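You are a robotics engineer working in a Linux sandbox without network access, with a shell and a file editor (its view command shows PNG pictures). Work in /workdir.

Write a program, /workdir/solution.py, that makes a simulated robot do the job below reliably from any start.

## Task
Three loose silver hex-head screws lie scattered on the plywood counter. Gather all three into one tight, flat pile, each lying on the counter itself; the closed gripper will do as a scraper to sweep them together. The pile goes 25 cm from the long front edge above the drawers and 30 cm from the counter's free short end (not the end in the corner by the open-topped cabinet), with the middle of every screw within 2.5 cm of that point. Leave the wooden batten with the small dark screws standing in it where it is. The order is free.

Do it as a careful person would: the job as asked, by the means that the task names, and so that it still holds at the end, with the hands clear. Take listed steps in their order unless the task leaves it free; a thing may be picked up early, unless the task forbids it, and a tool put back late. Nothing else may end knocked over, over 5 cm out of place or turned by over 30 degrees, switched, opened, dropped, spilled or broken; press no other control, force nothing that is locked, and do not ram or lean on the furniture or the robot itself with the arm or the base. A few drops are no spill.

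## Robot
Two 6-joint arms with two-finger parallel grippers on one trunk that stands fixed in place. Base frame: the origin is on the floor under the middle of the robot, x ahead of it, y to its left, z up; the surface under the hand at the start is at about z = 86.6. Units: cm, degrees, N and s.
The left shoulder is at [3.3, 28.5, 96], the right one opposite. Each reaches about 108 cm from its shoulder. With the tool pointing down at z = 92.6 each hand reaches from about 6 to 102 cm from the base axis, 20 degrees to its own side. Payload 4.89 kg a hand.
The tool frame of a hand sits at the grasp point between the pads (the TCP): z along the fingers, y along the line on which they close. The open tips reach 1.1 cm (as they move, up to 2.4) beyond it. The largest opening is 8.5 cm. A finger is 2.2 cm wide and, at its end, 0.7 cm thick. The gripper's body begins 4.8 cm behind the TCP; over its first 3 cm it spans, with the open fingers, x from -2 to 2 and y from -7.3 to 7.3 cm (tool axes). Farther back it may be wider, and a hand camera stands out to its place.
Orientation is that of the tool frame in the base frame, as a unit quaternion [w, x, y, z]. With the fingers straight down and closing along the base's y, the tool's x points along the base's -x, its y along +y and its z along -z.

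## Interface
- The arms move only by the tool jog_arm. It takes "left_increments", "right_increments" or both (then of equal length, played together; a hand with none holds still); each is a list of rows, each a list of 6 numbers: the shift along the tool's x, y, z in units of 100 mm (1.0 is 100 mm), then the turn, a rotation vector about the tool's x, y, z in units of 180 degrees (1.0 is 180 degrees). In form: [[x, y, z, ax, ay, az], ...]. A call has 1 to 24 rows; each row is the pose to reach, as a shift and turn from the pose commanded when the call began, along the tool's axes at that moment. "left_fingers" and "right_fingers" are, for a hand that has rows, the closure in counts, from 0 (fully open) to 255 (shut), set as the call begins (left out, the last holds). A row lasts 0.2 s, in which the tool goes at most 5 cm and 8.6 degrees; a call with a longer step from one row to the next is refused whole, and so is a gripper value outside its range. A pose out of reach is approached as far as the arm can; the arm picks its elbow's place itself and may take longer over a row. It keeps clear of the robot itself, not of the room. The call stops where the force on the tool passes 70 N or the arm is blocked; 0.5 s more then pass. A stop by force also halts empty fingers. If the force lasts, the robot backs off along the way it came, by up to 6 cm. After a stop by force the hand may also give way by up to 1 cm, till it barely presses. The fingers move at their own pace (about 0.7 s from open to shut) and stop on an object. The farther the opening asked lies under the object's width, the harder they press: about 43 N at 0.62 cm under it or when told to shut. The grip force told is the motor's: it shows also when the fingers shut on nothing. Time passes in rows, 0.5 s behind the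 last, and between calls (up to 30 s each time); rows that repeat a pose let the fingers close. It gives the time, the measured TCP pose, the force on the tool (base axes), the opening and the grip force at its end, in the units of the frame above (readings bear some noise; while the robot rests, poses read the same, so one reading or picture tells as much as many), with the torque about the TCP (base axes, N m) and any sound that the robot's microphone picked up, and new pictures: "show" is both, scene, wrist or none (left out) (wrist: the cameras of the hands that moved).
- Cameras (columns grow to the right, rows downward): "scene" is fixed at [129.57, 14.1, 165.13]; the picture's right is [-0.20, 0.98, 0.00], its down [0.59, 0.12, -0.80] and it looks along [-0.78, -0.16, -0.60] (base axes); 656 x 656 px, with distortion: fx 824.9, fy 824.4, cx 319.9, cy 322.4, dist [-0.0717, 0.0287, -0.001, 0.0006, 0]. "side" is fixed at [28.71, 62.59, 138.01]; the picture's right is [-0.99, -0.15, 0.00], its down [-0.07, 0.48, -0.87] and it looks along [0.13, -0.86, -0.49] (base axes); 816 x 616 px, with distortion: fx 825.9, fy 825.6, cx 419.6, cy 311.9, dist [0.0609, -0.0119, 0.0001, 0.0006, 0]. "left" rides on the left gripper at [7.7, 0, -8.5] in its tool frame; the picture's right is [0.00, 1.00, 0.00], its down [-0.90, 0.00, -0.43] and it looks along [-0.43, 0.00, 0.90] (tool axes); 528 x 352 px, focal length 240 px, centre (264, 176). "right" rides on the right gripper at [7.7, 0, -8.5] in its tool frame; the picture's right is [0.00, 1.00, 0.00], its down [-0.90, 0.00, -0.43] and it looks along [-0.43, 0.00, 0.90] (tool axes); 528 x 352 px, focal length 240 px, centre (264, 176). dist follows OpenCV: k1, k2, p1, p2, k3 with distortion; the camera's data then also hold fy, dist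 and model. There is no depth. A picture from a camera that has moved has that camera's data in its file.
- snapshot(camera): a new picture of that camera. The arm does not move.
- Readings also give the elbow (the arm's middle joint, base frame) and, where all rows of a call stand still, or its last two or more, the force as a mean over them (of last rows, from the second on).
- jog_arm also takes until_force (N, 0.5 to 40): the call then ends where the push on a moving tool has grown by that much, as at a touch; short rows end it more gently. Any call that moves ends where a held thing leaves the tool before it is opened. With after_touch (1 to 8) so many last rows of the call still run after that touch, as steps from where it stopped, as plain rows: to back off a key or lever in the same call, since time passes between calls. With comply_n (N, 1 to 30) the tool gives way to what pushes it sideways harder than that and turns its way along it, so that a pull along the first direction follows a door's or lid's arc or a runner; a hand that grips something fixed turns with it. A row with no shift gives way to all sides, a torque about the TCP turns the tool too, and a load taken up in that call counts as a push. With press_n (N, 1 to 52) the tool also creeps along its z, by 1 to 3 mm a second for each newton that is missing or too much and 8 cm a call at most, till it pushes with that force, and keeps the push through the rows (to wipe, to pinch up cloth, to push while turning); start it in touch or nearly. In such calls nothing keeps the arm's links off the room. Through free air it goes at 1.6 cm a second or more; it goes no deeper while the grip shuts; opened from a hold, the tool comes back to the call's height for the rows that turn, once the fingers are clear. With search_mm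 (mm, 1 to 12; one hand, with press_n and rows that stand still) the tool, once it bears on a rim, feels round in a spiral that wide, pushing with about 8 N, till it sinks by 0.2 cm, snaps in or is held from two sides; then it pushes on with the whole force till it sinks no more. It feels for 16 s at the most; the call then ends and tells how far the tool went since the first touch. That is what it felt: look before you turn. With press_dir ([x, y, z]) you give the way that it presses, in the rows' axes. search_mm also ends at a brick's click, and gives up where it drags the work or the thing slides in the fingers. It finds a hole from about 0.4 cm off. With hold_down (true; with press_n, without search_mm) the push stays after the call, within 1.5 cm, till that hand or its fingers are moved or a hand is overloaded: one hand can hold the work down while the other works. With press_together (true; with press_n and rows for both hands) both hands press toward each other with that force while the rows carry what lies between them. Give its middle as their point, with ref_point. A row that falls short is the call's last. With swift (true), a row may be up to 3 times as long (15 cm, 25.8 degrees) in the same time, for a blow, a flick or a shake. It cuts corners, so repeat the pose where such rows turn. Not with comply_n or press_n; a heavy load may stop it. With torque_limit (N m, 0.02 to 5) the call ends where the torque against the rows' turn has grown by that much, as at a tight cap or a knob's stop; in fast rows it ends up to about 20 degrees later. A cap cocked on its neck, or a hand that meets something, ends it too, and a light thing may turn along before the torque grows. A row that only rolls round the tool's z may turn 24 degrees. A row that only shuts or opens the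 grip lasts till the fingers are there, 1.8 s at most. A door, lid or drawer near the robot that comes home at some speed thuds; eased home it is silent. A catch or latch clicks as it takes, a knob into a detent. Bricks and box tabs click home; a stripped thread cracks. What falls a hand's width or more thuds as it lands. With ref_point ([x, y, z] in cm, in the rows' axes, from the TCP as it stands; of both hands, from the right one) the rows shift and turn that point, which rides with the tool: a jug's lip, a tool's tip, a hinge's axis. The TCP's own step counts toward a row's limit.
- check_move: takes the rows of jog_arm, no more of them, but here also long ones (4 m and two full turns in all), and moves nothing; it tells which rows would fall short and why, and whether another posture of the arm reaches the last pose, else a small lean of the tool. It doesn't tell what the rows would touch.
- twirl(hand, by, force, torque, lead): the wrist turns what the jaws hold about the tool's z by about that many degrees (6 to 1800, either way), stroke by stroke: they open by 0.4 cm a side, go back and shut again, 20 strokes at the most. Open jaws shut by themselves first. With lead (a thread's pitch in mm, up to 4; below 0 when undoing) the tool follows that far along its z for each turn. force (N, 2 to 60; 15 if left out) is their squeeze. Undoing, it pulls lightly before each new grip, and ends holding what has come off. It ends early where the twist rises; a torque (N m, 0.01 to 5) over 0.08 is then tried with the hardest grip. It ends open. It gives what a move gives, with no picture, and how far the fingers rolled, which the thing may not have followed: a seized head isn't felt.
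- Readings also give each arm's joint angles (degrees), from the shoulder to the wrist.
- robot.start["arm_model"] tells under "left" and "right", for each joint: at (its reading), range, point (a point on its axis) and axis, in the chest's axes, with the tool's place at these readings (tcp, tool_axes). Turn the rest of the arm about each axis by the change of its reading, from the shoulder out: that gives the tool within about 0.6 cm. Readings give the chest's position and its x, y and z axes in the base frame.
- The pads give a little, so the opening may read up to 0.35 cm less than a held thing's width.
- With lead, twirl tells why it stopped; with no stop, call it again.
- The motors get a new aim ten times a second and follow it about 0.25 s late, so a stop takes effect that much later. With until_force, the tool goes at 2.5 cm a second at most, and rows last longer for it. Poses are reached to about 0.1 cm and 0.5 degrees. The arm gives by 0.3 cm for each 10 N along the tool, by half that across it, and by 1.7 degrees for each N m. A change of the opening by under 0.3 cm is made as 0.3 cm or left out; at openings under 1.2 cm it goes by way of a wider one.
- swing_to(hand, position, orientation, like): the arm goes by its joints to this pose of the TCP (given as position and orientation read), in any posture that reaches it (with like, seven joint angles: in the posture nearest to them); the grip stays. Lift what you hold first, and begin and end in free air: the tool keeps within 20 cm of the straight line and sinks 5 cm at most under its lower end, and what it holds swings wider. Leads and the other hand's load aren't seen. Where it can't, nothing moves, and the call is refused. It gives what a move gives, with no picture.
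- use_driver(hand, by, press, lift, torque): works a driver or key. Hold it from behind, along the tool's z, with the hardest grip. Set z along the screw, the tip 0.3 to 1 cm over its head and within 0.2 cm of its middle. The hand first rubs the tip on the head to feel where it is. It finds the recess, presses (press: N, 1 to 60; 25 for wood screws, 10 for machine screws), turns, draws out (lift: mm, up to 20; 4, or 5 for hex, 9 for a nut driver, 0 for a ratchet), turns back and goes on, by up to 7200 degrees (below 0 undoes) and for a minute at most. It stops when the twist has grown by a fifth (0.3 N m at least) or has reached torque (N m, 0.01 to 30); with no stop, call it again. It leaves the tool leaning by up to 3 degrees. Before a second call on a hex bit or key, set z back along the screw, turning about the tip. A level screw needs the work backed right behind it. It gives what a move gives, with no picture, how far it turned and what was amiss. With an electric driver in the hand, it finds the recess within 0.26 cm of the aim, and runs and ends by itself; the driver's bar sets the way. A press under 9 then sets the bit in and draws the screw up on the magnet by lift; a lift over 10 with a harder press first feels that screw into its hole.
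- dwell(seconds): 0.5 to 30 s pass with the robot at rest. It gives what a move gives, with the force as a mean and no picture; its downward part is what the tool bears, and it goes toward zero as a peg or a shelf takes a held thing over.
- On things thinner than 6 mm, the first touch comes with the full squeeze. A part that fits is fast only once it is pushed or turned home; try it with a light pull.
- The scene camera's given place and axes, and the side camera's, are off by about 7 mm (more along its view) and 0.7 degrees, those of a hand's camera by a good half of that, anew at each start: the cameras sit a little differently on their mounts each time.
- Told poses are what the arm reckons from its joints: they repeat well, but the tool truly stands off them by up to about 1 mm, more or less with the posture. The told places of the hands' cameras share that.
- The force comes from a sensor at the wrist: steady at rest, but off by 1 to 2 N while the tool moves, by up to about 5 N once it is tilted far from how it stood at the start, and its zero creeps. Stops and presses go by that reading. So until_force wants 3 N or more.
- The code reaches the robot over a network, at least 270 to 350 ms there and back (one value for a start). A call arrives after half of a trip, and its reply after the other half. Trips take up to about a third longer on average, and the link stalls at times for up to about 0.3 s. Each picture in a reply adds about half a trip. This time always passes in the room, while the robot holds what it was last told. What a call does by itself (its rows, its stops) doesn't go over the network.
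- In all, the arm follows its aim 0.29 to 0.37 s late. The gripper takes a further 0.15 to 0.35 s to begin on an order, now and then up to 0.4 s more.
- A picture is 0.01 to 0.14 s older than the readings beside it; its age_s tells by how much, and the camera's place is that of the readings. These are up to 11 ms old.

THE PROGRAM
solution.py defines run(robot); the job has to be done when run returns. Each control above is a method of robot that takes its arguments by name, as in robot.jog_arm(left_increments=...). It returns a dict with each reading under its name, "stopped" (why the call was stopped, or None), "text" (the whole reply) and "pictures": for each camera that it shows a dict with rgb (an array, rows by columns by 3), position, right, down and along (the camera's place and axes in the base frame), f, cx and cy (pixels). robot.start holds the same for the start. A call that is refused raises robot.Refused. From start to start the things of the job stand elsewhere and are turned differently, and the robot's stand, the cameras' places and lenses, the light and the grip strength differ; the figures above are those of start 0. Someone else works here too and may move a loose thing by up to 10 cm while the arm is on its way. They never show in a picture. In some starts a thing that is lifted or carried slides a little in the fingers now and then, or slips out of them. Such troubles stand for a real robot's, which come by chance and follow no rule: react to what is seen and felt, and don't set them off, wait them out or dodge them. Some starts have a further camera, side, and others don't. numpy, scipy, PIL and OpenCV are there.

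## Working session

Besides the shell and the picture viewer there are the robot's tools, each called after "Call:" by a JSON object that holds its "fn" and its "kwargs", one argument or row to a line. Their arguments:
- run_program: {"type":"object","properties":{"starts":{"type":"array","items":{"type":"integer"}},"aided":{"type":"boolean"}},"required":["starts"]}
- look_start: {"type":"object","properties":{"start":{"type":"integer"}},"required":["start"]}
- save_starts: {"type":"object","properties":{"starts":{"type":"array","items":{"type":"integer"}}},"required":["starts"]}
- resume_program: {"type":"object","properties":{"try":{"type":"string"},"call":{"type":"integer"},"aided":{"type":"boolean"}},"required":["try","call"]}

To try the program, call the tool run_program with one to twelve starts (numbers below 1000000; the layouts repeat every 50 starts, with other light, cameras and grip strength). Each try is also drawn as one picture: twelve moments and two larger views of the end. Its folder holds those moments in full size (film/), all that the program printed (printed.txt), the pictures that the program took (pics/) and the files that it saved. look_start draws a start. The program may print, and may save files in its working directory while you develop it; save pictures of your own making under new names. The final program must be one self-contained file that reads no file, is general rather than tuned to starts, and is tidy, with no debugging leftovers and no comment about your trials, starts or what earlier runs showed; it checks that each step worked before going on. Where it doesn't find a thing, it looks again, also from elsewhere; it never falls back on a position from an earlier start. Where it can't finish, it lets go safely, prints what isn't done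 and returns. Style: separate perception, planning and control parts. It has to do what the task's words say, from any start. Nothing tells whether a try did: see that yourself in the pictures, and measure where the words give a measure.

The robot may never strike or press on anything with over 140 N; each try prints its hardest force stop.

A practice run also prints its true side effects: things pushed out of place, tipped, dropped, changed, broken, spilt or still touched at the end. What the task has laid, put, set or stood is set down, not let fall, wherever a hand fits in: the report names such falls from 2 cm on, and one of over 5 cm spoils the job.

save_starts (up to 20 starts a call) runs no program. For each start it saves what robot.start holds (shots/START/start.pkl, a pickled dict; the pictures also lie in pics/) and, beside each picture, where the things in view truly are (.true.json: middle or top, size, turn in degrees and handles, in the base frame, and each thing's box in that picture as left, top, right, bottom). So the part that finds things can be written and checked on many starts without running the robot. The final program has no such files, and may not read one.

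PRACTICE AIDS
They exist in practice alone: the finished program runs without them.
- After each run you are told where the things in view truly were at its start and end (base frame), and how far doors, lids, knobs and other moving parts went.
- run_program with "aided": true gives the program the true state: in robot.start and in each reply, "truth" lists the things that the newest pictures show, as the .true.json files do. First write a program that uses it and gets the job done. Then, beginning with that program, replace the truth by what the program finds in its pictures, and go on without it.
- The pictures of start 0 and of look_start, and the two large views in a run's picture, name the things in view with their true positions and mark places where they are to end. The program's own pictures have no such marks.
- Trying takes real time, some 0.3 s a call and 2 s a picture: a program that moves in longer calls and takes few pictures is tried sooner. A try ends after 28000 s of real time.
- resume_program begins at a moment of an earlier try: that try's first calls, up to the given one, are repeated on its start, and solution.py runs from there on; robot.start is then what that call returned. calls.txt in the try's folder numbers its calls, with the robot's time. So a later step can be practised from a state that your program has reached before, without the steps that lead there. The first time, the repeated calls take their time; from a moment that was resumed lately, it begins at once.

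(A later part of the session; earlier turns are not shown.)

View /workdir/dev/g.png

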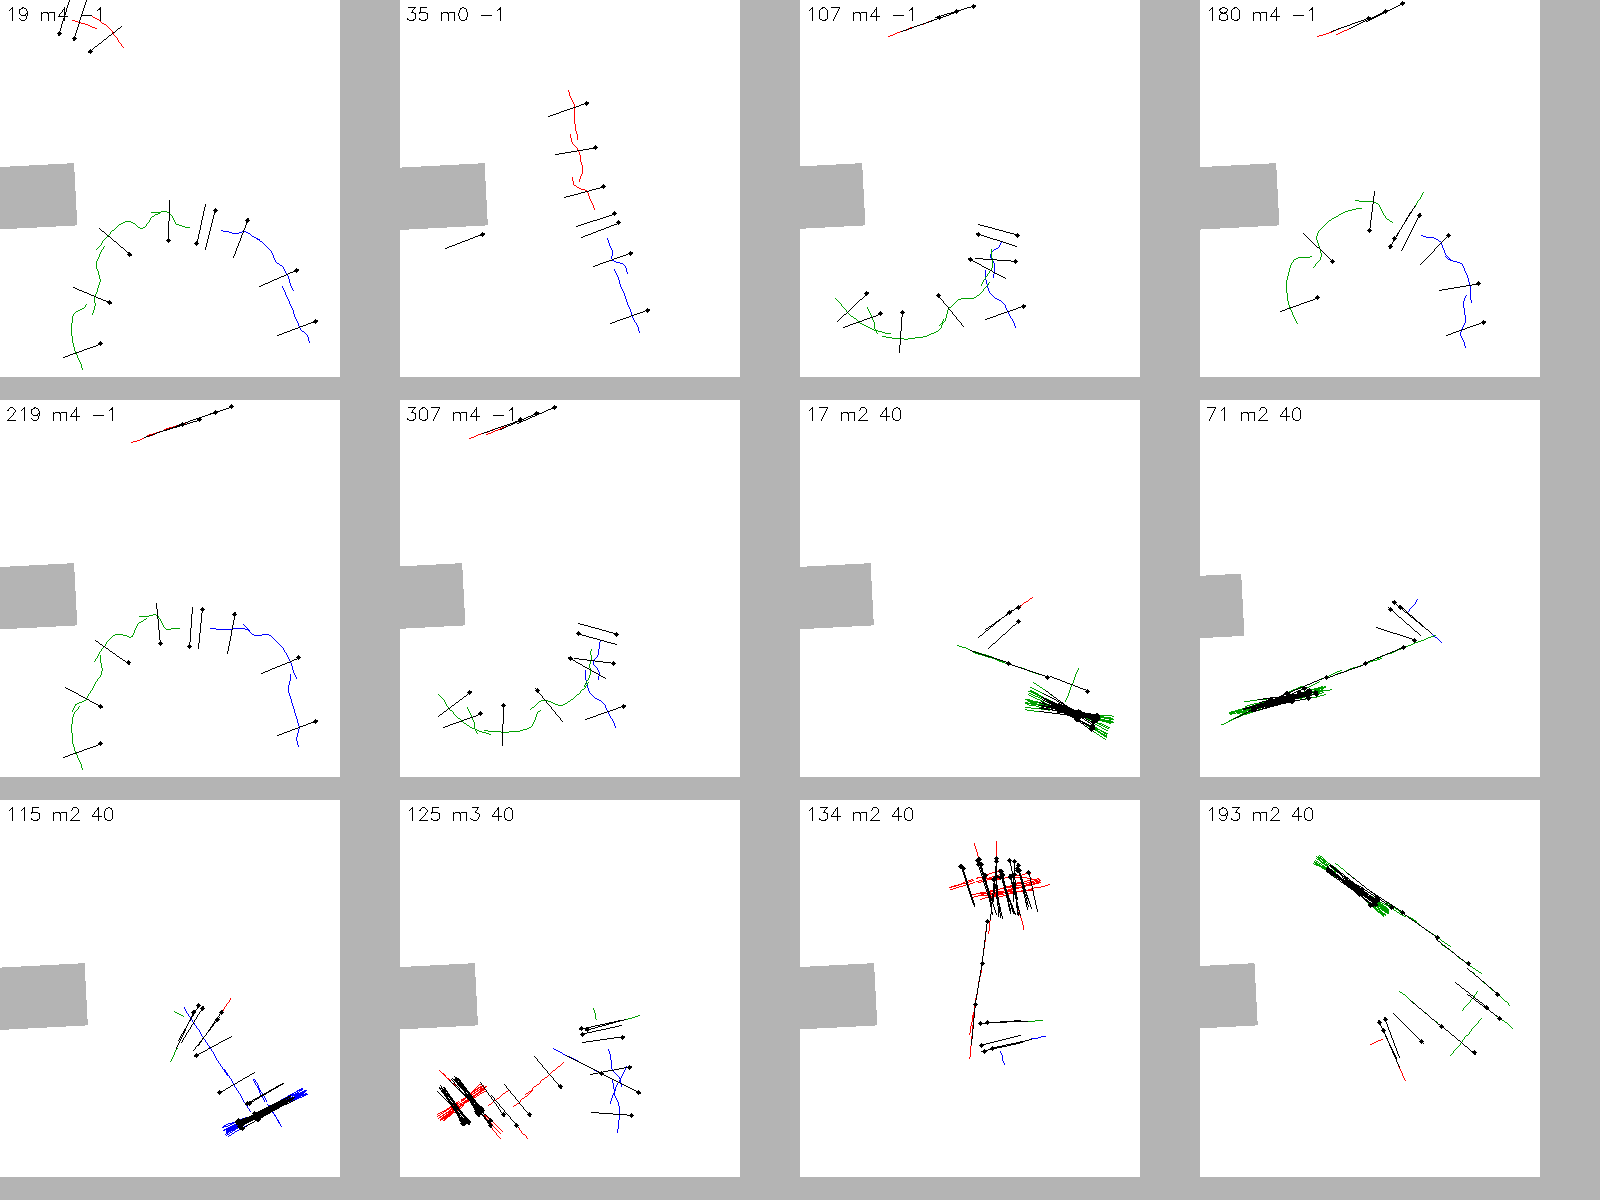

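```bash
cd /workdir && ls dev runs && wc -l dev/p*.py && cat dev/p0_head.py dev/p1_perc.py
```

```text
dev:
aided_main.py
base.py
baseq.py
build.py
build_aided.py
cams.py
devtail.py
evalcal.py
evalcorner.py
evalscrews.py
exp_turn.py
exp_turn2.py
g.png
grid.py
layouts.py
m_right.png
m_scene.png
mont.py
p0_head.py
p1_perc.py
p2_plan.py
p3_ctrl.py
p4_main.py
r.png
rect.py
showfit.py
showmap.py
simplan.py
sol_010.py
stress.py
summ.py
t.py
truthcounter.py
tune.py
variants.py
z.png

runs:
003_start29
004_start31
005_start0
006_start0
007_start0
007_start1
007_start3
007_start4
008_start0
008_start1
008_start2
008_start3
008_start4
008_start5
008_start6
008_start7
009_start8
009_start9
010_start8
010_start9
011_start0
011_start9
012_start0
012_start9
   69 dev/p0_head.py
  370 dev/p1_perc.py
  315 dev/p2_plan.py
  154 dev/p3_ctrl.py
  142 dev/p4_main.py
 1050 total
"""Sweep three loose hex-head screws into one flat pile on the counter.

The right hand does the job with its fingers shut.  Its camera finds the
counter's outline, the obstacles and the screws; the back of a finger then
steers each screw broadside along gentle arcs to its place in the pile, with a
fresh look after every stroke.

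Lengths are in cm and angles in radians.  Places on the counter are complex
numbers x + iy in the robot's base frame.
"""
import itertools
from dataclasses import dataclass

import cv2
import numpy as np
from scipy import ndimage
from scipy.optimize import least_squares, linear_sum_assignment
from scipy.spatial.transform import Rotation

# The job.
SCREW_COUNT = 3
FROM_FRONT = 25.0
FROM_END = 30.0
ALLOWED = 2.5
ROUGH_LEVEL = 86.6

# The screws.
HALF_LENGTH = 3.0
HEAD_RADIUS = 0.78
HEAD_LENGTH = 0.6
SHANK_RADIUS = 0.47
AXIS_HEIGHT = 0.65
BALANCE = 0.35          # from a screw's middle toward its head, to where it balances

# The shut fingers.
TIP_REACH = 2.4         # from the TCP down to the finger tips
FINGER_BACK = 1.05      # from the TCP to the back of a finger
FINGER_RADIUS = 1.5


def unit(angle):
    return np.exp(1j * angle)


def wrap(angle, period=2 * np.pi):
    return (angle + period / 2) % period - period / 2


@dataclass
class Screw:
    middle: complex
    angle: float        # the direction from its tip to its head
    doubt: float = np.inf       # how far off the middle may be; a guess has no bound

    @property
    def body(self):
        """Points along the screw's axis."""
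        return self.middle + np.linspace(0.4 - HALF_LENGTH, HALF_LENGTH - 0.4, 7) * unit(self.angle)

    def distance(self, points):
        """How far the points are from the screw's axis."""
        local = (points - self.middle) * unit(-self.angle)
        return np.abs(local - np.clip(local.real, 0.4 - HALF_LENGTH, HALF_LENGTH - 0.4))


class Stuck(Exception):
    """The job cannot go on; the message says what is not done."""


# --------------------------------------------------------------------------
# Perception
# --------------------------------------------------------------------------

WOOD_CONTRAST = 0.32            # how much warmer wood looks than anything grey
EDGE_STRENGTH = 0.021
SMALLEST_OBSTACLE = 8.5
COARSEST_GRAIN = 0.3             # cm a pixel at which a screw can still be made out
SHARP = 0.3                     # the doubt of a screw seen from close by
AXIS_SLOPE = 0.06               # a lying screw rises toward its head
# Head and shank as they show against the wood: centre, half length and radius.
SCREW_PARTS = ((2.73, 0.2, 0.62), (0.0, 2.85, 0.36))
# Half the outline of the shut gripper in its own camera, in focal lengths from the centre.
GRIPPER_OUTLINE = np.array([(0.10, 0.05), (0.18, 0.10), (0.22, 0.27), (0.38, 0.27), (1.2, 0.75)])
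MOUNT_SPREAD = np.array([0.4, 0.4, 0.4, 0.008, 0.008, 0.008])
MAP_CELL = 0.25
MAP_ORIGIN = -10 - 10j
MAP_SHAPE = (400, 360)


def grow(mask, radius):
    return cv2.distanceTransform((~mask).astype(np.uint8), cv2.DIST_L2, cv2.DIST_MASK_PRECISE) <= radius


def shrink(mask, radius):
    return ~grow(~mask, radius)


def patches(mask):
    """The connected parts of a mask, each as its pixels (column + i row)."""
    labels, _ = ndimage.label(mask, np.ones((3, 3)))
    return [columns + 1j * rows for rows, columns in ndimage.value_indices(labels, ignore_value=0).values()]


def mask_of(pixels, shape):
    mask = np.zeros(shape, bool)
    mask[pixels.imag.astype(int), pixels.real.astype(int)] = True
    return mask


def largest(mask):
    return mask_of(max(patches(mask), key=len, default=np.zeros(0, complex)), mask.shape)


def lookup(image, pixels):
    """An image's values at these pixels, 0 outside it."""
    pixels = np.asarray(pixels)
    values = ndimage.map_coordinates(image, [pixels.imag.ravel(), pixels.real.ravel()], output=float, order=1)
    return values.reshape(pixels.shape)


def pixel_grid(shape):
    rows, columns = np.indices(shape)
    return columns + 1j * rows


class View:
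    """A picture from the hand's camera, tied to the counter's plane."""

    def __init__(self, picture, level, mount):
        self.picture = picture
        self.focal, self.centre = picture["f"], complex(picture["cx"], picture["cy"])
        self.adjust(level, mount)
        rgb = self._undistorted()
        self.shape = rgb.shape[:2]
        self.grid = pixel_grid(self.shape)
        outline = np.r_[GRIPPER_OUTLINE, GRIPPER_OUTLINE[::-1] * (-1, 1)] * self.focal + (picture["cx"], picture["cy"])
        self.clear = cv2.fillPoly(np.ones(self.shape, np.uint8), [outline.astype(np.int32)], 0) > 0
        self.brightness = np.log(rgb.mean(2) + 15)
        red, green, blue = np.log(cv2.GaussianBlur(rgb, (0, 0), 0.7) + 15).transpose(2, 0, 1)
        self.warmth = (red + green) / 2 - blue
        wood_warmth = max(np.percentile(self.warmth[self.clear], 88) - 0.03, 0.25)
        self.wood = self.clear & (self.warmth > wood_warmth - WOOD_CONTRAST / 2)
        solid = grow(shrink(self.wood, 2), 2)
        self.top = solid & largest(grow(solid, 2.5 * self.focal / self.height))

    def _undistorted(self):
        rgb = np.asarray(self.picture["rgb"], np.float32)
        if self.picture.get("dist") is None:
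            return rgb
        ideal = np.array([[self.focal, 0, self.centre.real], [0, self.focal, self.centre.imag], [0, 0, 1]])
        lens = ideal.copy()
        lens[1, 1] = self.picture.get("fy", self.focal)
        return cv2.undistort(rgb, lens, np.array(self.picture["dist"], float), None, ideal)

    def adjust(self, level, mount):
        """Set the counter's level, and the camera's shift and turn on its mount."""
        axes = np.array([self.picture[name] for name in ("right", "down", "along")], float)
        position = np.asarray(self.picture["position"], float) + mount[:3] @ axes
        self.axes = Rotation.from_rotvec(mount[3:]).as_matrix().T @ axes
        self.foot, self.height = complex(*position[:2]), position[2] - level

    def rays(self, pixels):
        flat = (np.asarray(pixels) - self.centre) / self.focal
        return np.stack([flat.real, flat.imag, np.ones(flat.shape)], -1) @ self.axes

    def places(self, pixels, height=0.0):
        """Where the pixels' rays come down to that height over the counter."""
        x, y, z = np.moveaxis(self.rays(pixels), -1, 0)
        return self.foot + (x + 1j * y) * (self.height - height) / np.maximum(-z, 0.05)

    def pixels(self, places, height=0.0):
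        way = np.asarray(places) - self.foot
        way = np.stack([way.real, way.imag, np.full(way.shape, height - self.height)], -1)
        x, y, z = np.moveaxis(way @ self.axes.T, -1, 0)
        return self.centre + self.focal * (x + 1j * y) / np.maximum(z, 0.05)

    def grain(self, place):
        """The length on the counter that a pixel covers at that place."""
        return np.abs(self.places(self.pixels(place) + np.array([1, 1j])) - place).max()

    def doubt(self, place):
        """How far off a place measured in this view may be."""
        return 2 * self.grain(place) + 0.015 * abs(place - self.places(self.centre))

    def shows(self, screw, margin):
        """Whether the screw, with a margin round it, is wholly in the picture."""
        around = np.add.outer(np.linspace(-1, 1, 5) * (HALF_LENGTH + margin), [-1j * margin, 1j * margin])
        pixels = self.pixels(screw.middle + around * unit(screw.angle), AXIS_HEIGHT)
        return lookup(self.clear, pixels).min() > 0.5 and self.grain(screw.middle) < COARSEST_GRAIN - margin / 20

    def sharp_edges(self):
        """The outlines of things; soft shadows and the wood's grain don't count."""
        fine, coarse = (ndimage.gaussian_filter(self.brightness, sigma, order=(0, 1))
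                        + 1j * ndimage.gaussian_filter(self.brightness, sigma, order=(1, 0))
                        for sigma in (1.2, 3.0))
        return (np.abs(fine - coarse) > EDGE_STRENGTH) & (np.abs(fine) > np.abs(coarse))


@dataclass
class Corner:
    """Where the counter's front meets its free end."""
    place: complex
    direction: float    # along the free end, to the back
    span: float         # how much of the free end was seen


def find_corner(view):
    """The corner, from the outline of the wood, or None."""
    points = view.places(view.grid[view.top & grow(~view.top, 1) & shrink(view.clear, 3)])
    points = points[np.abs(points - view.foot) < 2 * view.height]
    if len(points) < 60:
        return None
    pixel = view.height / view.focal

    def on_end(direction):
        inward = (points * unit(-direction)).imag
        return inward < np.partition(inward, 10)[10] + 2.5 * pixel

    direction = max(np.radians(np.arange(-35, 35, 0.25)), key=lambda angle: on_end(angle).sum())
    for _ in range(2):
        end = (points * unit(-direction))[on_end(direction)]
        if len(end) < 30:
            return None
        direction += np.polyfit(end.real, end.imag, 1)[0]
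    local = points * unit(-direction)
    end = local[on_end(direction)]
    front = local[(np.abs(local.imag - np.median(end.imag) - 2.75) < 2.0)
                  & (np.abs(local.real - end.real.min()) < 1.5)]
    if len(front) < 10 or np.ptp(front.imag) < 3.0:
        return None
    corner = complex(np.median(front.real), np.median(end.imag)) - (1 + 1j) * pixel / 2
    return Corner(corner * unit(direction), direction, np.ptp(end.real))


class Blob:
    """A grey patch on the wood, to be explained by one or more screws."""

    def __init__(self, view, pixels, greyness):
        self.view, self.greyness = view, greyness
        rays = view.rays(pixels)
        self.rays = rays / np.linalg.norm(rays, axis=1, keepdims=True)
        self.places = view.places(pixels, AXIS_HEIGHT)
        self.blur = 2 * view.height / -rays[:, 2] / view.focal

    def silhouette(self, x, y, angle):
        """How much of each pixel a screw with that pose would cover."""
        axis = np.array([np.cos(angle), np.sin(angle), AXIS_SLOPE])
        offset = np.array([self.view.foot.real - x, self.view.foot.imag - y, self.view.height - AXIS_HEIGHT])
        cos = self.rays @ axis
        sin = np.sqrt(np.maximum(1 - cos ** 2, 0.01))
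        across = np.abs(self.rays @ np.cross(axis, offset)) / sin
        along = (offset @ axis - cos * (self.rays @ offset)) / sin ** 2
        outside = [np.maximum(across - radius, (np.abs(along - centre) - half) * sin
                              - np.sqrt(np.maximum(radius ** 2 - across ** 2, 0)) * np.abs(cos))
                   for centre, half, radius in SCREW_PARTS]
        return 0.5 - 0.5 * np.tanh(np.min(outside, 0) / self.blur)

    def cover(self, poses):
        return np.max([self.silhouette(*pose) for pose in np.reshape(poses, (-1, 3))], 0)

    def seeds(self):
        """Rough poses of up to three screws that cover the patch without overlapping."""
        stride = len(self.places) // 2000 + 1
        places, votes = self.places[::stride], 2 * self.greyness[::stride] - 0.8
        middle = np.average(self.places, weights=self.greyness)
        cell, peaks = 0.2, []
        bins = np.arange(-11, 11, cell)
        for angle in np.radians(np.arange(0, 180, 5)):
            local = (places - middle) * unit(-angle)
            tally = np.histogram2d(local.real, local.imag, (bins, bins), weights=votes)[0]
            score = ndimage.uniform_filter(tally, (29, 4), mode="constant")
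            for i, j in np.argwhere((score == ndimage.maximum_filter(score, (9, 5))) & (score > 1e-3)):
                peaks.append((score[i, j], Screw(middle + complex(bins[i] + cell / 2, bins[j]) * unit(angle), angle)))
        options = [screw for _, screw in sorted(peaks, key=lambda peak: -peak[0])[:80]]
        covers = np.array([np.zeros(len(places))] + [screw.distance(places) < 0.42 for screw in options])
        gain, overlap = covers @ votes, 1.5 * covers @ covers.T
        gain[1:] -= 0.35 * gain.max()
        total = gain[:, None, None] + gain[:, None] + gain - overlap[:, :, None] - overlap[:, None] - overlap
        chosen = [options[k - 1] for k in np.unravel_index(total.argmax(), total.shape) if k]
        return np.array([(screw.middle.real, screw.middle.imag, screw.angle) for screw in chosen])

    def fit(self, poses):
        result = least_squares(lambda guess: self.cover(guess) - self.greyness, poses.ravel(),
                               x_scale=np.tile([0.1, 0.1, 0.04], len(poses)), ftol=1e-3, max_nfev=20)
        return result.cost, result.x.reshape(-1, 3)

    def screws(self):
        poses = self.seeds()
        if not len(poses):
            return []
        cost, poses = self.fit(poses)
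        for k in range(len(poses)):
            turned = poses.copy()
            turned[k, 2] += np.pi
            cost, poses = min((cost, poses), self.fit(turned), key=lambda fit: fit[0])
        cover = self.cover(poses)
        if np.minimum(cover, self.greyness).sum() < 0.56 * np.maximum(cover, self.greyness).sum():
            return []
        return [Screw(complex(x, y), wrap(angle), self.view.doubt(complex(x, y))) for x, y, angle in poses]


def find_screws(view):
    """The loose screws that lie wholly in the picture."""
    cm = view.focal / view.height
    ground = view.clear & ndimage.binary_fill_holes(shrink(grow(view.top, cm), cm + 1))
    weight = shrink(view.wood, 2).astype(np.float32)
    wood_warmth = (cv2.GaussianBlur(view.warmth * weight, (0, 0), 10)
                   / np.maximum(cv2.GaussianBlur(weight, (0, 0), 10), 1e-6))
    greyness = np.clip((wood_warmth - view.warmth) / WOOD_CONTRAST, 0, 1)
    grey = np.zeros(view.shape, bool)
    for pixels in patches(ground & (greyness > 0.5)):
        places = view.places(pixels)
        if 1.0 < np.abs(places - places.mean()).max() < 10.0 and view.grain(places.mean()) < COARSEST_GRAIN:
            grey |= mask_of(pixels, view.shape)
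    surroundings = ~grow(grey, 2)
    found = []
    for pixels in patches(grow(grey, 2 + 0.7 * cm) & view.clear):
        region = mask_of(pixels, view.shape)
        if view.wood[region & surroundings].sum() > 0.75 * (region & surroundings).sum():
            found += Blob(view, pixels, greyness[region]).screws()
    return [screw for screw in found if view.shows(screw, 0.4)]


def revise(known, view):
    """The known screws brought up to date with a view, in their old order as far as possible."""
    seen = find_screws(view)
    gaps = np.abs(np.subtract.outer([screw.middle for screw in known], [screw.middle for screw in seen]))
    pairs = {old: new for old, new in zip(*linear_sum_assignment(np.minimum(gaps, 2.5))) if gaps[old, new] < 2.5}
    strays = [screw for new, screw in enumerate(seen) if new not in pairs.values()]
    screws = []
    for index, old in enumerate(known):
        if index in pairs:
            new = seen[pairs[index]]
            unmoved = abs(new.middle - old.middle) < 1.5 * new.doubt and abs(wrap(new.angle - old.angle, np.pi)) < 0.12
            screws.append(old if unmoved and new.doubt > max(old.doubt, SHARP) else new)
        elif not view.shows(old, 1.2):
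            screws.append(old)
        elif strays:
            screws.append(strays.pop())
    return screws + strays


def calibrate(views, level):
    """The camera's shift and turn on its mount with which the views agree on the screws and the corner."""
    marks = {}
    for view in views:
        corner = find_corner(view)
        sightings = [(screw.middle, AXIS_HEIGHT) for screw in find_screws(view)]
        for place, height in sightings + ([(corner.place, 0.0)] if corner else []):
            key = min(marks, key=lambda key: abs(key - place), default=place)
            marks.setdefault(key if abs(key - place) < 2.2 else place, []).append(
                (view, view.pixels(place, height), height, 0.03 + 0.15 * view.grain(place)))

    def misfit(mount):
        for view in views:
            view.adjust(level, mount)
        misses = [np.zeros(0, complex)]
        for sightings in marks.values():
            places = np.array([view.places(pixel, height) for view, pixel, height, _ in sightings])
            spreads = np.array([sighting[-1] for sighting in sightings])
            misses.append((places - np.average(places, weights=spreads ** -2)) / spreads)
        return np.r_[np.concatenate(misses).view(float), mount / MOUNT_SPREAD]

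    mount = least_squares(misfit, np.zeros(6), x_scale=MOUNT_SPREAD, loss="soft_l1", f_scale=1.5).x
    misfit(mount)
    return mount


def signed_distance(free):
    """How far each cell of the map lies within the free ones; below 0 outside them."""
    return MAP_CELL * (ndimage.distance_transform_edt(free) - ndimage.distance_transform_edt(~free))


class Counter:
    """The counter's top.  Its own measures are (from the front) + i (from the free end)."""

    def __init__(self, views, rough_corner):
        sightings = [(find_corner(view), view) for view in views]
        sightings = [(corner, view) for corner, view in sightings if corner and abs(corner.place - rough_corner) < 3.0]
        if not sightings:
            raise Stuck("the counter's corner was not found")
        self.corner = np.average([corner.place for corner, _ in sightings],
                                 weights=[view.doubt(corner.place) ** -2 for corner, view in sightings])
        self.direction = np.average([corner.direction for corner, _ in sightings],
                                    weights=[corner.span ** 3 for corner, _ in sightings])
        self.goal = self.place(FROM_FRONT + 1j * FROM_END)
        self.depth = self.open_room = self.tall_room = None

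    def place(self, measures):
        return self.corner + measures * unit(self.direction)

    def measures(self, places):
        return (np.asarray(places) - self.corner) * unit(-self.direction)

    def chart(self, views):
        """Map the bare wood round the goal; what no view shows counts as taken."""
        cells = MAP_ORIGIN + MAP_CELL * pixel_grid(MAP_SHAPE)
        places = self.place(cells)
        seen, taken, screws = np.zeros((3, *MAP_SHAPE), bool)
        for view in views:
            for screw in find_screws(view):
                screws |= screw.distance(places) < 1.8
        for view in views:
            pixels = view.pixels(places)
            visible = (lookup(shrink(view.clear, 4), pixels) > 0.5) & (np.abs(places - view.foot) < 1.2 * view.height)
            marked = visible & ~screws & (lookup(view.sharp_edges() | ~view.wood, pixels) > 0.4)
            for patch in patches(marked):
                if np.hypot(np.ptp(patch.real), np.ptp(patch.imag)) * MAP_CELL > SMALLEST_OBSTACLE:
                    taken |= mask_of(patch, MAP_SHAPE)
            seen |= visible
        free = largest(grow(shrink(seen & ~taken, 4.5 / MAP_CELL), 4.5 / MAP_CELL))
        self.open_room = signed_distance(free)
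        if self.room(self.goal) < 5.0:
            raise Stuck("the place for the pile is not free")
        across = cells[free & (np.abs(cells.imag - FROM_END) < 10)].real
        along = cells[free & (np.abs(cells.real - FROM_FRONT) < 10)].imag
        self.depth = across.max()
        self.tall_room = signed_distance(free | (cells.real < across.min() + 1.5) | (cells.imag < along.min() + 1.5))

    def _cells(self, places):
        return (self.measures(places) - MAP_ORIGIN) / MAP_CELL

    def room(self, places):
        """The distance to the nearest rim or obstacle."""
        return lookup(self.open_room, self._cells(places))

    def finger_room(self, places):
        """The same, but for the front and the free end, over which a finger may pass."""
        return lookup(self.tall_room, self._cells(places))

    def hand_room(self, places, ahead):
        """The gap between the back wall and the hand, whose fingers close along that direction."""
        return self.depth - self.measures(places).real - 5 - 2.5 * np.abs((ahead * unit(-self.direction)).real)

    def camera_room(self, places, yaws):
        """The gap between the back wall and the hand's camera."""
        return self.depth - self.measures(places - 9 * unit(yaws)).real - 3
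```

```bash
cd /workdir && cat dev/p2_plan.py
```

```text
# --------------------------------------------------------------------------
# Planning
# --------------------------------------------------------------------------
# Pushed broadside, a screw moves like a small car: straight on or along an
# arc, never sideways.  It turns when the finger bears off its balance point.

SPACING = 1.45                  # between neighbours in the pile
TURN_RADII = (7.0, 9.0, 13.0)
LEVER_TO_HEAD = 11.7            # finger offset for each unit of curvature, by the side turned to
LEVER_TO_TIP = 7.5
LEAD_IN = 3.0                   # straight run into the pile
RUN_UP = 1.0                    # gap behind the screw where the finger comes down
CONTACT = FINGER_BACK + SHANK_RADIUS
STROKE_STEP = 0.5
LONGEST_STROKE = 11.0
WIDEST_TURN = np.radians(80)
EXTRA_STROKE_COST = 9.0


@dataclass
class Paths:
    """Paths of a screw's middle, one a row, made of pieces of constant curvature."""
    start: np.ndarray
    heading: np.ndarray
    lengths: np.ndarray
    bends: np.ndarray

    def __getitem__(self, rows):
        return Paths(self.start[rows], self.heading[rows], self.lengths[rows], self.bends[rows])

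    @property
    def total(self):
        return self.lengths.sum(1)

    @property
    def effort(self):
        return self.total + 15 * (self.lengths * self.bends ** 2).sum(1)

    def at(self, along):
        """Places and headings at these distances (paths by samples) along the paths."""
        begins = np.cumsum(self.lengths, 1) - self.lengths
        done = np.clip(along[:, :, None] - begins[:, None], 0, self.lengths[:, None])
        turns = done * self.bends[:, None]
        mean = self.heading[:, None, None] + np.cumsum(turns, 2) - turns / 2
        chords = done * np.sinc(turns / (2 * np.pi)) * unit(mean)
        return self.start[:, None] + chords.sum(2), self.heading[:, None] + turns.sum(2)


@dataclass
class Route:
    cost: float
    path: Paths         # what is to be pushed next
    arrives: bool       # whether that path ends in the slot


@dataclass
class Stroke:
    """The finger's way over the counter, and where it should leave the screw."""
    places: np.ndarray
    headings: np.ndarray
    outcome: Screw


def combinations(*choices):
    return [grid.ravel() for grid in np.meshgrid(*choices, indexing="ij")]


def join(start, heading, end, end_heading, radius, first, second, lead):
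    """Arc, straight, arc and lead-in between poses; first and second are the arcs' senses."""
    between = (end + (1j * second * radius - lead) * unit(end_heading)
               - start - 1j * first * radius * unit(heading))
    across = (second - first) * radius
    square = np.abs(between) ** 2 - across ** 2
    straight = np.sqrt(np.maximum(square, 0))
    course = np.angle(between) - np.arctan2(across, straight)
    turn_in = first * (course - heading) % (2 * np.pi)
    turn_out = second * (end_heading - course) % (2 * np.pi)
    lengths = np.stack([radius * turn_in, straight, radius * turn_out, lead], 1)
    bends = np.stack([first / radius, 0 * radius, second / radius, 0 * radius], 1)
    return Paths(start, heading, lengths, bends), (square >= 0) & (turn_in + turn_out < 4.5)


def shortfall_cost(clearance, wanted):
    """A cost for each sample that grows as the clearance shrinks, and forbids a collision."""
    return np.where(clearance < 0, np.inf, np.maximum(wanted - clearance, 0) ** 2)


def crowding(paths, counter, others, pile=()):
    """What each path costs for passing near things.  It may end against the pile."""
    along = paths.total[:, None] * np.linspace(0, 1, 32)
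    middle, heading = paths.at(along)
    ahead = unit(heading)
    body = middle[..., None] + 1j * ahead[..., None] * np.linspace(-2.4, 2.4, 5)
    finger = middle - CONTACT * ahead
    finger[:, 0] -= RUN_UP * ahead[:, 0]

    def leaving(clearance):
        return clearance - np.minimum(clearance[:, :1] - 0.3, 0)

    cost = shortfall_cost(leaving(counter.room(body).min(2) - HEAD_RADIUS - 0.4), 2.0)
    cost += shortfall_cost(counter.finger_room(finger) - FINGER_RADIUS - 0.4, 2.5)
    cost += shortfall_cost(counter.hand_room(finger, ahead), 2.0)
    docking = along > paths.total[:, None] - LEAD_IN
    for other, piled in [(o, False) for o in others] + [(o, True) for o in pile]:
        passing = shortfall_cost(leaving(other.distance(body).min(2) - 2 * HEAD_RADIUS), 1.5)
        cost += np.where(docking & piled, 0, passing)
        cost += shortfall_cost(other.distance(finger) - FINGER_RADIUS - HEAD_RADIUS, 0.6)
    return cost.mean(1) * (paths.total + 2)


def cheapest(paths, costs, counter, others, pile):
    """Cost and row of the best path, crowding included."""
    order = np.argsort(costs)
    best = (np.inf, None)
    for begin in range(0, min(len(order), 1500), 50):
        rows = order[begin:begin + 50]
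        if costs[rows[0]] >= best[0]:
            break
        totals = costs[rows] + crowding(paths[rows], counter, others, pile)
        if totals.min() < best[0]:
            best = (totals.min(), rows[totals.argmin()])
    return best


def direct_route(screw, slot, arrivals, counter, others, pile):
    """The best way into the slot with the finger staying on one side of the screw."""
    side, arrival, aside, askew, lead, radius, first, second = combinations(
        (-1, 1), arrivals, np.linspace(-0.75, 0.75, 7), np.radians([-10, -5, 0, 5, 10]),
        (0.0, LEAD_IN / 2, LEAD_IN), TURN_RADII, (-1, 1), (-1, 1))
    paths, valid = join(np.full(len(side), screw.middle), screw.angle + side * np.pi / 2,
                        slot + 1j * aside * unit(arrival), arrival + askew,
                        radius, first, second, lead)
    # Slack is kept for later corrections: using it up costs more the farther off the slot is.
    slack_used = ((aside / 0.3) ** 2 + (askew / 0.07) ** 2 + (2.0 if pile else 1.0) * (LEAD_IN - lead)
                  + 0.15 * (radius == TURN_RADII[0]) * np.minimum(paths.lengths[:, 2], 8))
    costs = paths.effort + slack_used * (0.2 + paths.total / 8)
    cost, row = cheapest(paths, np.where(valid, costs, np.inf), counter, others, pile)
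    return Route(cost, None if row is None else paths[[row]], True)


def shunting_route(screw, slot, arrivals, counter, others, pile):
    """The best way into the slot that begins with a stroke to turn the screw or make room."""
    side, bend, length = combinations(
        (-1, 1), np.linspace(-1, 1, 5) / TURN_RADII[0], (2.5, 4.5, 6.5, 8.5, 11.0, 14.0))
    shunts = Paths(np.full(len(side), screw.middle), screw.angle + side * np.pi / 2,
                   length[:, None], bend[:, None])
    shunt_costs = EXTRA_STROKE_COST + shunts.effort + crowding(shunts, counter, [*others, *pile])
    ends, headings = shunts.at(length[:, None])
    shunt, reverse, arrival, radius, first, second = combinations(
        np.arange(len(side)), (0, np.pi), arrivals, TURN_RADII[1:], (-1, 1), (-1, 1))
    paths, valid = join(ends[shunt, 0], headings[shunt, 0] + reverse, slot, arrival,
                        radius, first, second, np.full(len(shunt), LEAD_IN))
    costs = np.where(valid, shunt_costs[shunt] + paths.effort, np.inf)
    cost, row = cheapest(paths, costs, counter, others, pile)
    return Route(cost, None if row is None else shunts[[shunt[row]]], False)


def best_route(*problem):
    return min(direct_route(*problem), shunting_route(*problem), key=lambda route: route.cost)


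def broadside_stroke(screw, route):
    """The next stroke of a route; a long one stops short of the slot for another look."""
    path = route.path
    length = path.total[0]
    if route.arrives and length > LEAD_IN + 3.5:
        length -= LEAD_IN + 1.5
    length /= np.ceil(length / min(LONGEST_STROKE, WIDEST_TURN * TURN_RADII[0] + 1))
    along = np.linspace(0, length, int(np.ceil(length / STROKE_STEP)) + 1)
    middle, heading = (values[0] for values in path.at(along[None]))
    bend = ndimage.uniform_filter1d(np.gradient(heading, along), 3, mode="nearest")
    head_side = np.sign(np.sin(screw.angle - heading[0]))
    lever = np.where(head_side * bend > 0, LEVER_TO_HEAD, LEVER_TO_TIP)
    toward_head = np.minimum(BALANCE - head_side * lever * bend, 1.3)
    finger = middle + (1j * head_side * toward_head - CONTACT) * unit(heading)
    return Stroke(np.r_[finger[0] - RUN_UP * unit(heading[0]), finger], np.r_[heading[0], heading],
                  Screw(middle[-1], screw.angle + heading[-1] - heading[0]))


def straight_stroke(screw, heading, length, counter, others):
    """A straight push on the screw's side or end, begun where the finger has room."""
    ahead = unit(heading)
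    lengthwise = abs(np.cos(heading - screw.angle)) > 0.7
    if lengthwise:
        touch = screw.middle - (HALF_LENGTH + FINGER_BACK) * ahead
    else:
        touch = screw.middle + BALANCE * unit(screw.angle) - CONTACT * ahead
    for run_up in np.arange(RUN_UP, 7.0, 0.5):
        begin = touch - run_up * ahead
        if all(other.distance(begin) > FINGER_RADIUS + HEAD_RADIUS for other in others):
            break
    else:
        return None
    count = int(np.ceil((run_up + length) / STROKE_STEP)) + 1
    places = np.linspace(begin, touch + length * ahead, count)
    outcome = Screw(screw.middle + length * ahead, screw.angle)
    least_room = min(counter.room(screw.body).min() - 0.2, HEAD_RADIUS + 0.4)
    if (counter.finger_room(places).min() < 0.5
            or counter.hand_room(places, ahead).min() < 0
            or counter.room(outcome.body).min() < least_room):
        return None
    return Stroke(places, np.full(count, heading), outcome)


def confinement(screw, counter, others):
    """How much a screw is hemmed in, in the pile's way or far from it."""
    gaps = [counter.room(screw.body), np.abs(screw.body - counter.goal) / 2]
    gaps += [other.distance(screw.body) for other in others]
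    return np.exp(-np.array(gaps) / 3).mean(1).sum() + 0.005 * abs(screw.middle - counter.goal)


def freeing_stroke(screws, loose, counter):
    """The screw and straight push that best get one of the loose screws into the open."""
    options = []
    for index, quarter, length in itertools.product(loose, range(4), (2.5, 4.0, 6.0)):
        screw, others = screws[index], screws[:index] + screws[index + 1:]
        stroke = straight_stroke(screw, screw.angle + quarter * np.pi / 2, length, counter, others)
        if stroke is None:
            continue
        swept = np.linspace(screw.body, stroke.outcome.body, 7)[1:]
        collides = any(other.distance(swept).min() < 2 * SHANK_RADIUS for other in others)
        gain = confinement(screw, counter, others) - confinement(stroke.outcome, counter, others)
        options.append((gain - 0.5 * collides, index, stroke))
    if not options:
        raise Stuck("a screw lies where the fingers cannot get behind it")
    return max(options, key=lambda option: option[0])[1:]


class Planner:
    """Builds the pile: one screw on the goal, then one against either side of it."""

    def __init__(self, counter):
        self.counter = counter
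        self.layout = None

    def reconsider(self):
        self.layout = None

    def next_stroke(self, screws):
        """The screw to push and its stroke, or None when the pile is complete."""
        goal = self.counter.goal
        core = min(range(len(screws)), key=lambda k: abs(screws[k].middle - goal))
        rest = [k for k in range(len(screws)) if k != core]
        normal = screws[core].angle + np.pi / 2
        off = (screws[core].middle - goal) * unit(-normal)
        flanked = any(abs(screws[k].middle - goal) < 3.0 for k in rest)
        if abs(off.real) > (1.2 if flanked else 0.4) or abs(off.imag) > 0.9:
            return self._place_core(screws, core, normal, flanked)

        options = []
        for sides in itertools.permutations(rest):
            jobs = [self._job(screws, k, goal - SPACING * unit(arrival), [arrival], [core])
                    for k, arrival in zip(sides, (normal, normal + np.pi))]
            jobs = [job for job in jobs if job is not None]
            if not jobs:
                return None
            options.append(sorted(jobs, key=lambda job: job[0]))
        jobs = min(options, key=lambda jobs: sum(min(job[0], 500) for job in jobs))
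        return self._feasible(screws, jobs[0], [job[1] for job in jobs])

    def _place_core(self, screws, nearest, normal, flanked):
        goal = self.counter.goal
        if flanked or abs(screws[nearest].middle - goal) < 2.0:
            self.layout = (nearest, normal)
        elif self.layout is None:
            self.layout = self._choose_layout(screws)
        core, normal = self.layout
        job = self._job(screws, core, goal, [normal, normal + np.pi], [])
        return self._feasible(screws, job, range(len(screws)))

    def _choose_layout(self, screws):
        """The screw to begin with and the pile's direction that make for the least pushing."""
        goal, options = self.counter.goal, []
        for normal in np.radians(np.arange(0, 180, 15)):
            pile = [Screw(goal, normal + np.pi / 2)]
            arrivals = [normal, normal + np.pi]
            flank = [[best_route(screw, goal - SPACING * unit(arrival), [arrival],
                                 self.counter, [], pile).cost for arrival in arrivals]
                     for screw in screws]
            for core, screw in enumerate(screws):
                a, b = (k for k in range(len(screws)) if k != core)
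                cost = best_route(screw, goal, arrivals, self.counter, [screws[a], screws[b]], []).cost
                flanks = np.minimum([[flank[a][0], flank[b][1]], [flank[a][1], flank[b][0]]], 200)
                options.append((min(cost, 500) + flanks.sum(1).min(), core, normal))
        return min(options)[1:]

    def _job(self, screws, index, slot, arrivals, pile):
        """Cost, screw and next stroke toward the slot, or None if the screw is in it."""
        screw = screws[index]
        neighbours = [other for k, other in enumerate(screws) if k != index]
        normal = arrivals[0] + wrap(screw.angle + np.pi / 2 - arrivals[0], np.pi)
        way = (slot - screw.middle) * unit(-normal)
        parallel = abs(normal - arrivals[0]) < np.radians(25)
        if parallel and (-0.9 if pile else -1.6) < way.real < 1.6 and abs(way.imag) < 3.5:
            if abs(way.imag) > 0.9:
                heading, length = normal + np.sign(way.imag) * np.pi / 2, abs(way.imag)
            elif way.real > 0.25 or (not pile and way.real < -0.25):
                heading, length = normal + np.pi * (way.real < 0), abs(way.real)
            else:
                return None
            stroke = straight_stroke(screw, heading, length, self.counter, neighbours)
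            if stroke is not None:
                return length, index, stroke
        route = best_route(screw, slot, arrivals, self.counter,
                           [other for k, other in enumerate(screws) if k != index and k not in pile],
                           [screws[k] for k in pile])
        return route.cost, index, None if route.path is None else broadside_stroke(screw, route)

    def _feasible(self, screws, job, loose):
        """The job's screw and stroke or, if it has no route, a push that makes room."""
        _, index, stroke = job
        if stroke is not None:
            return index, stroke
        self.reconsider()
        return freeing_stroke(screws, loose, self.counter)
```

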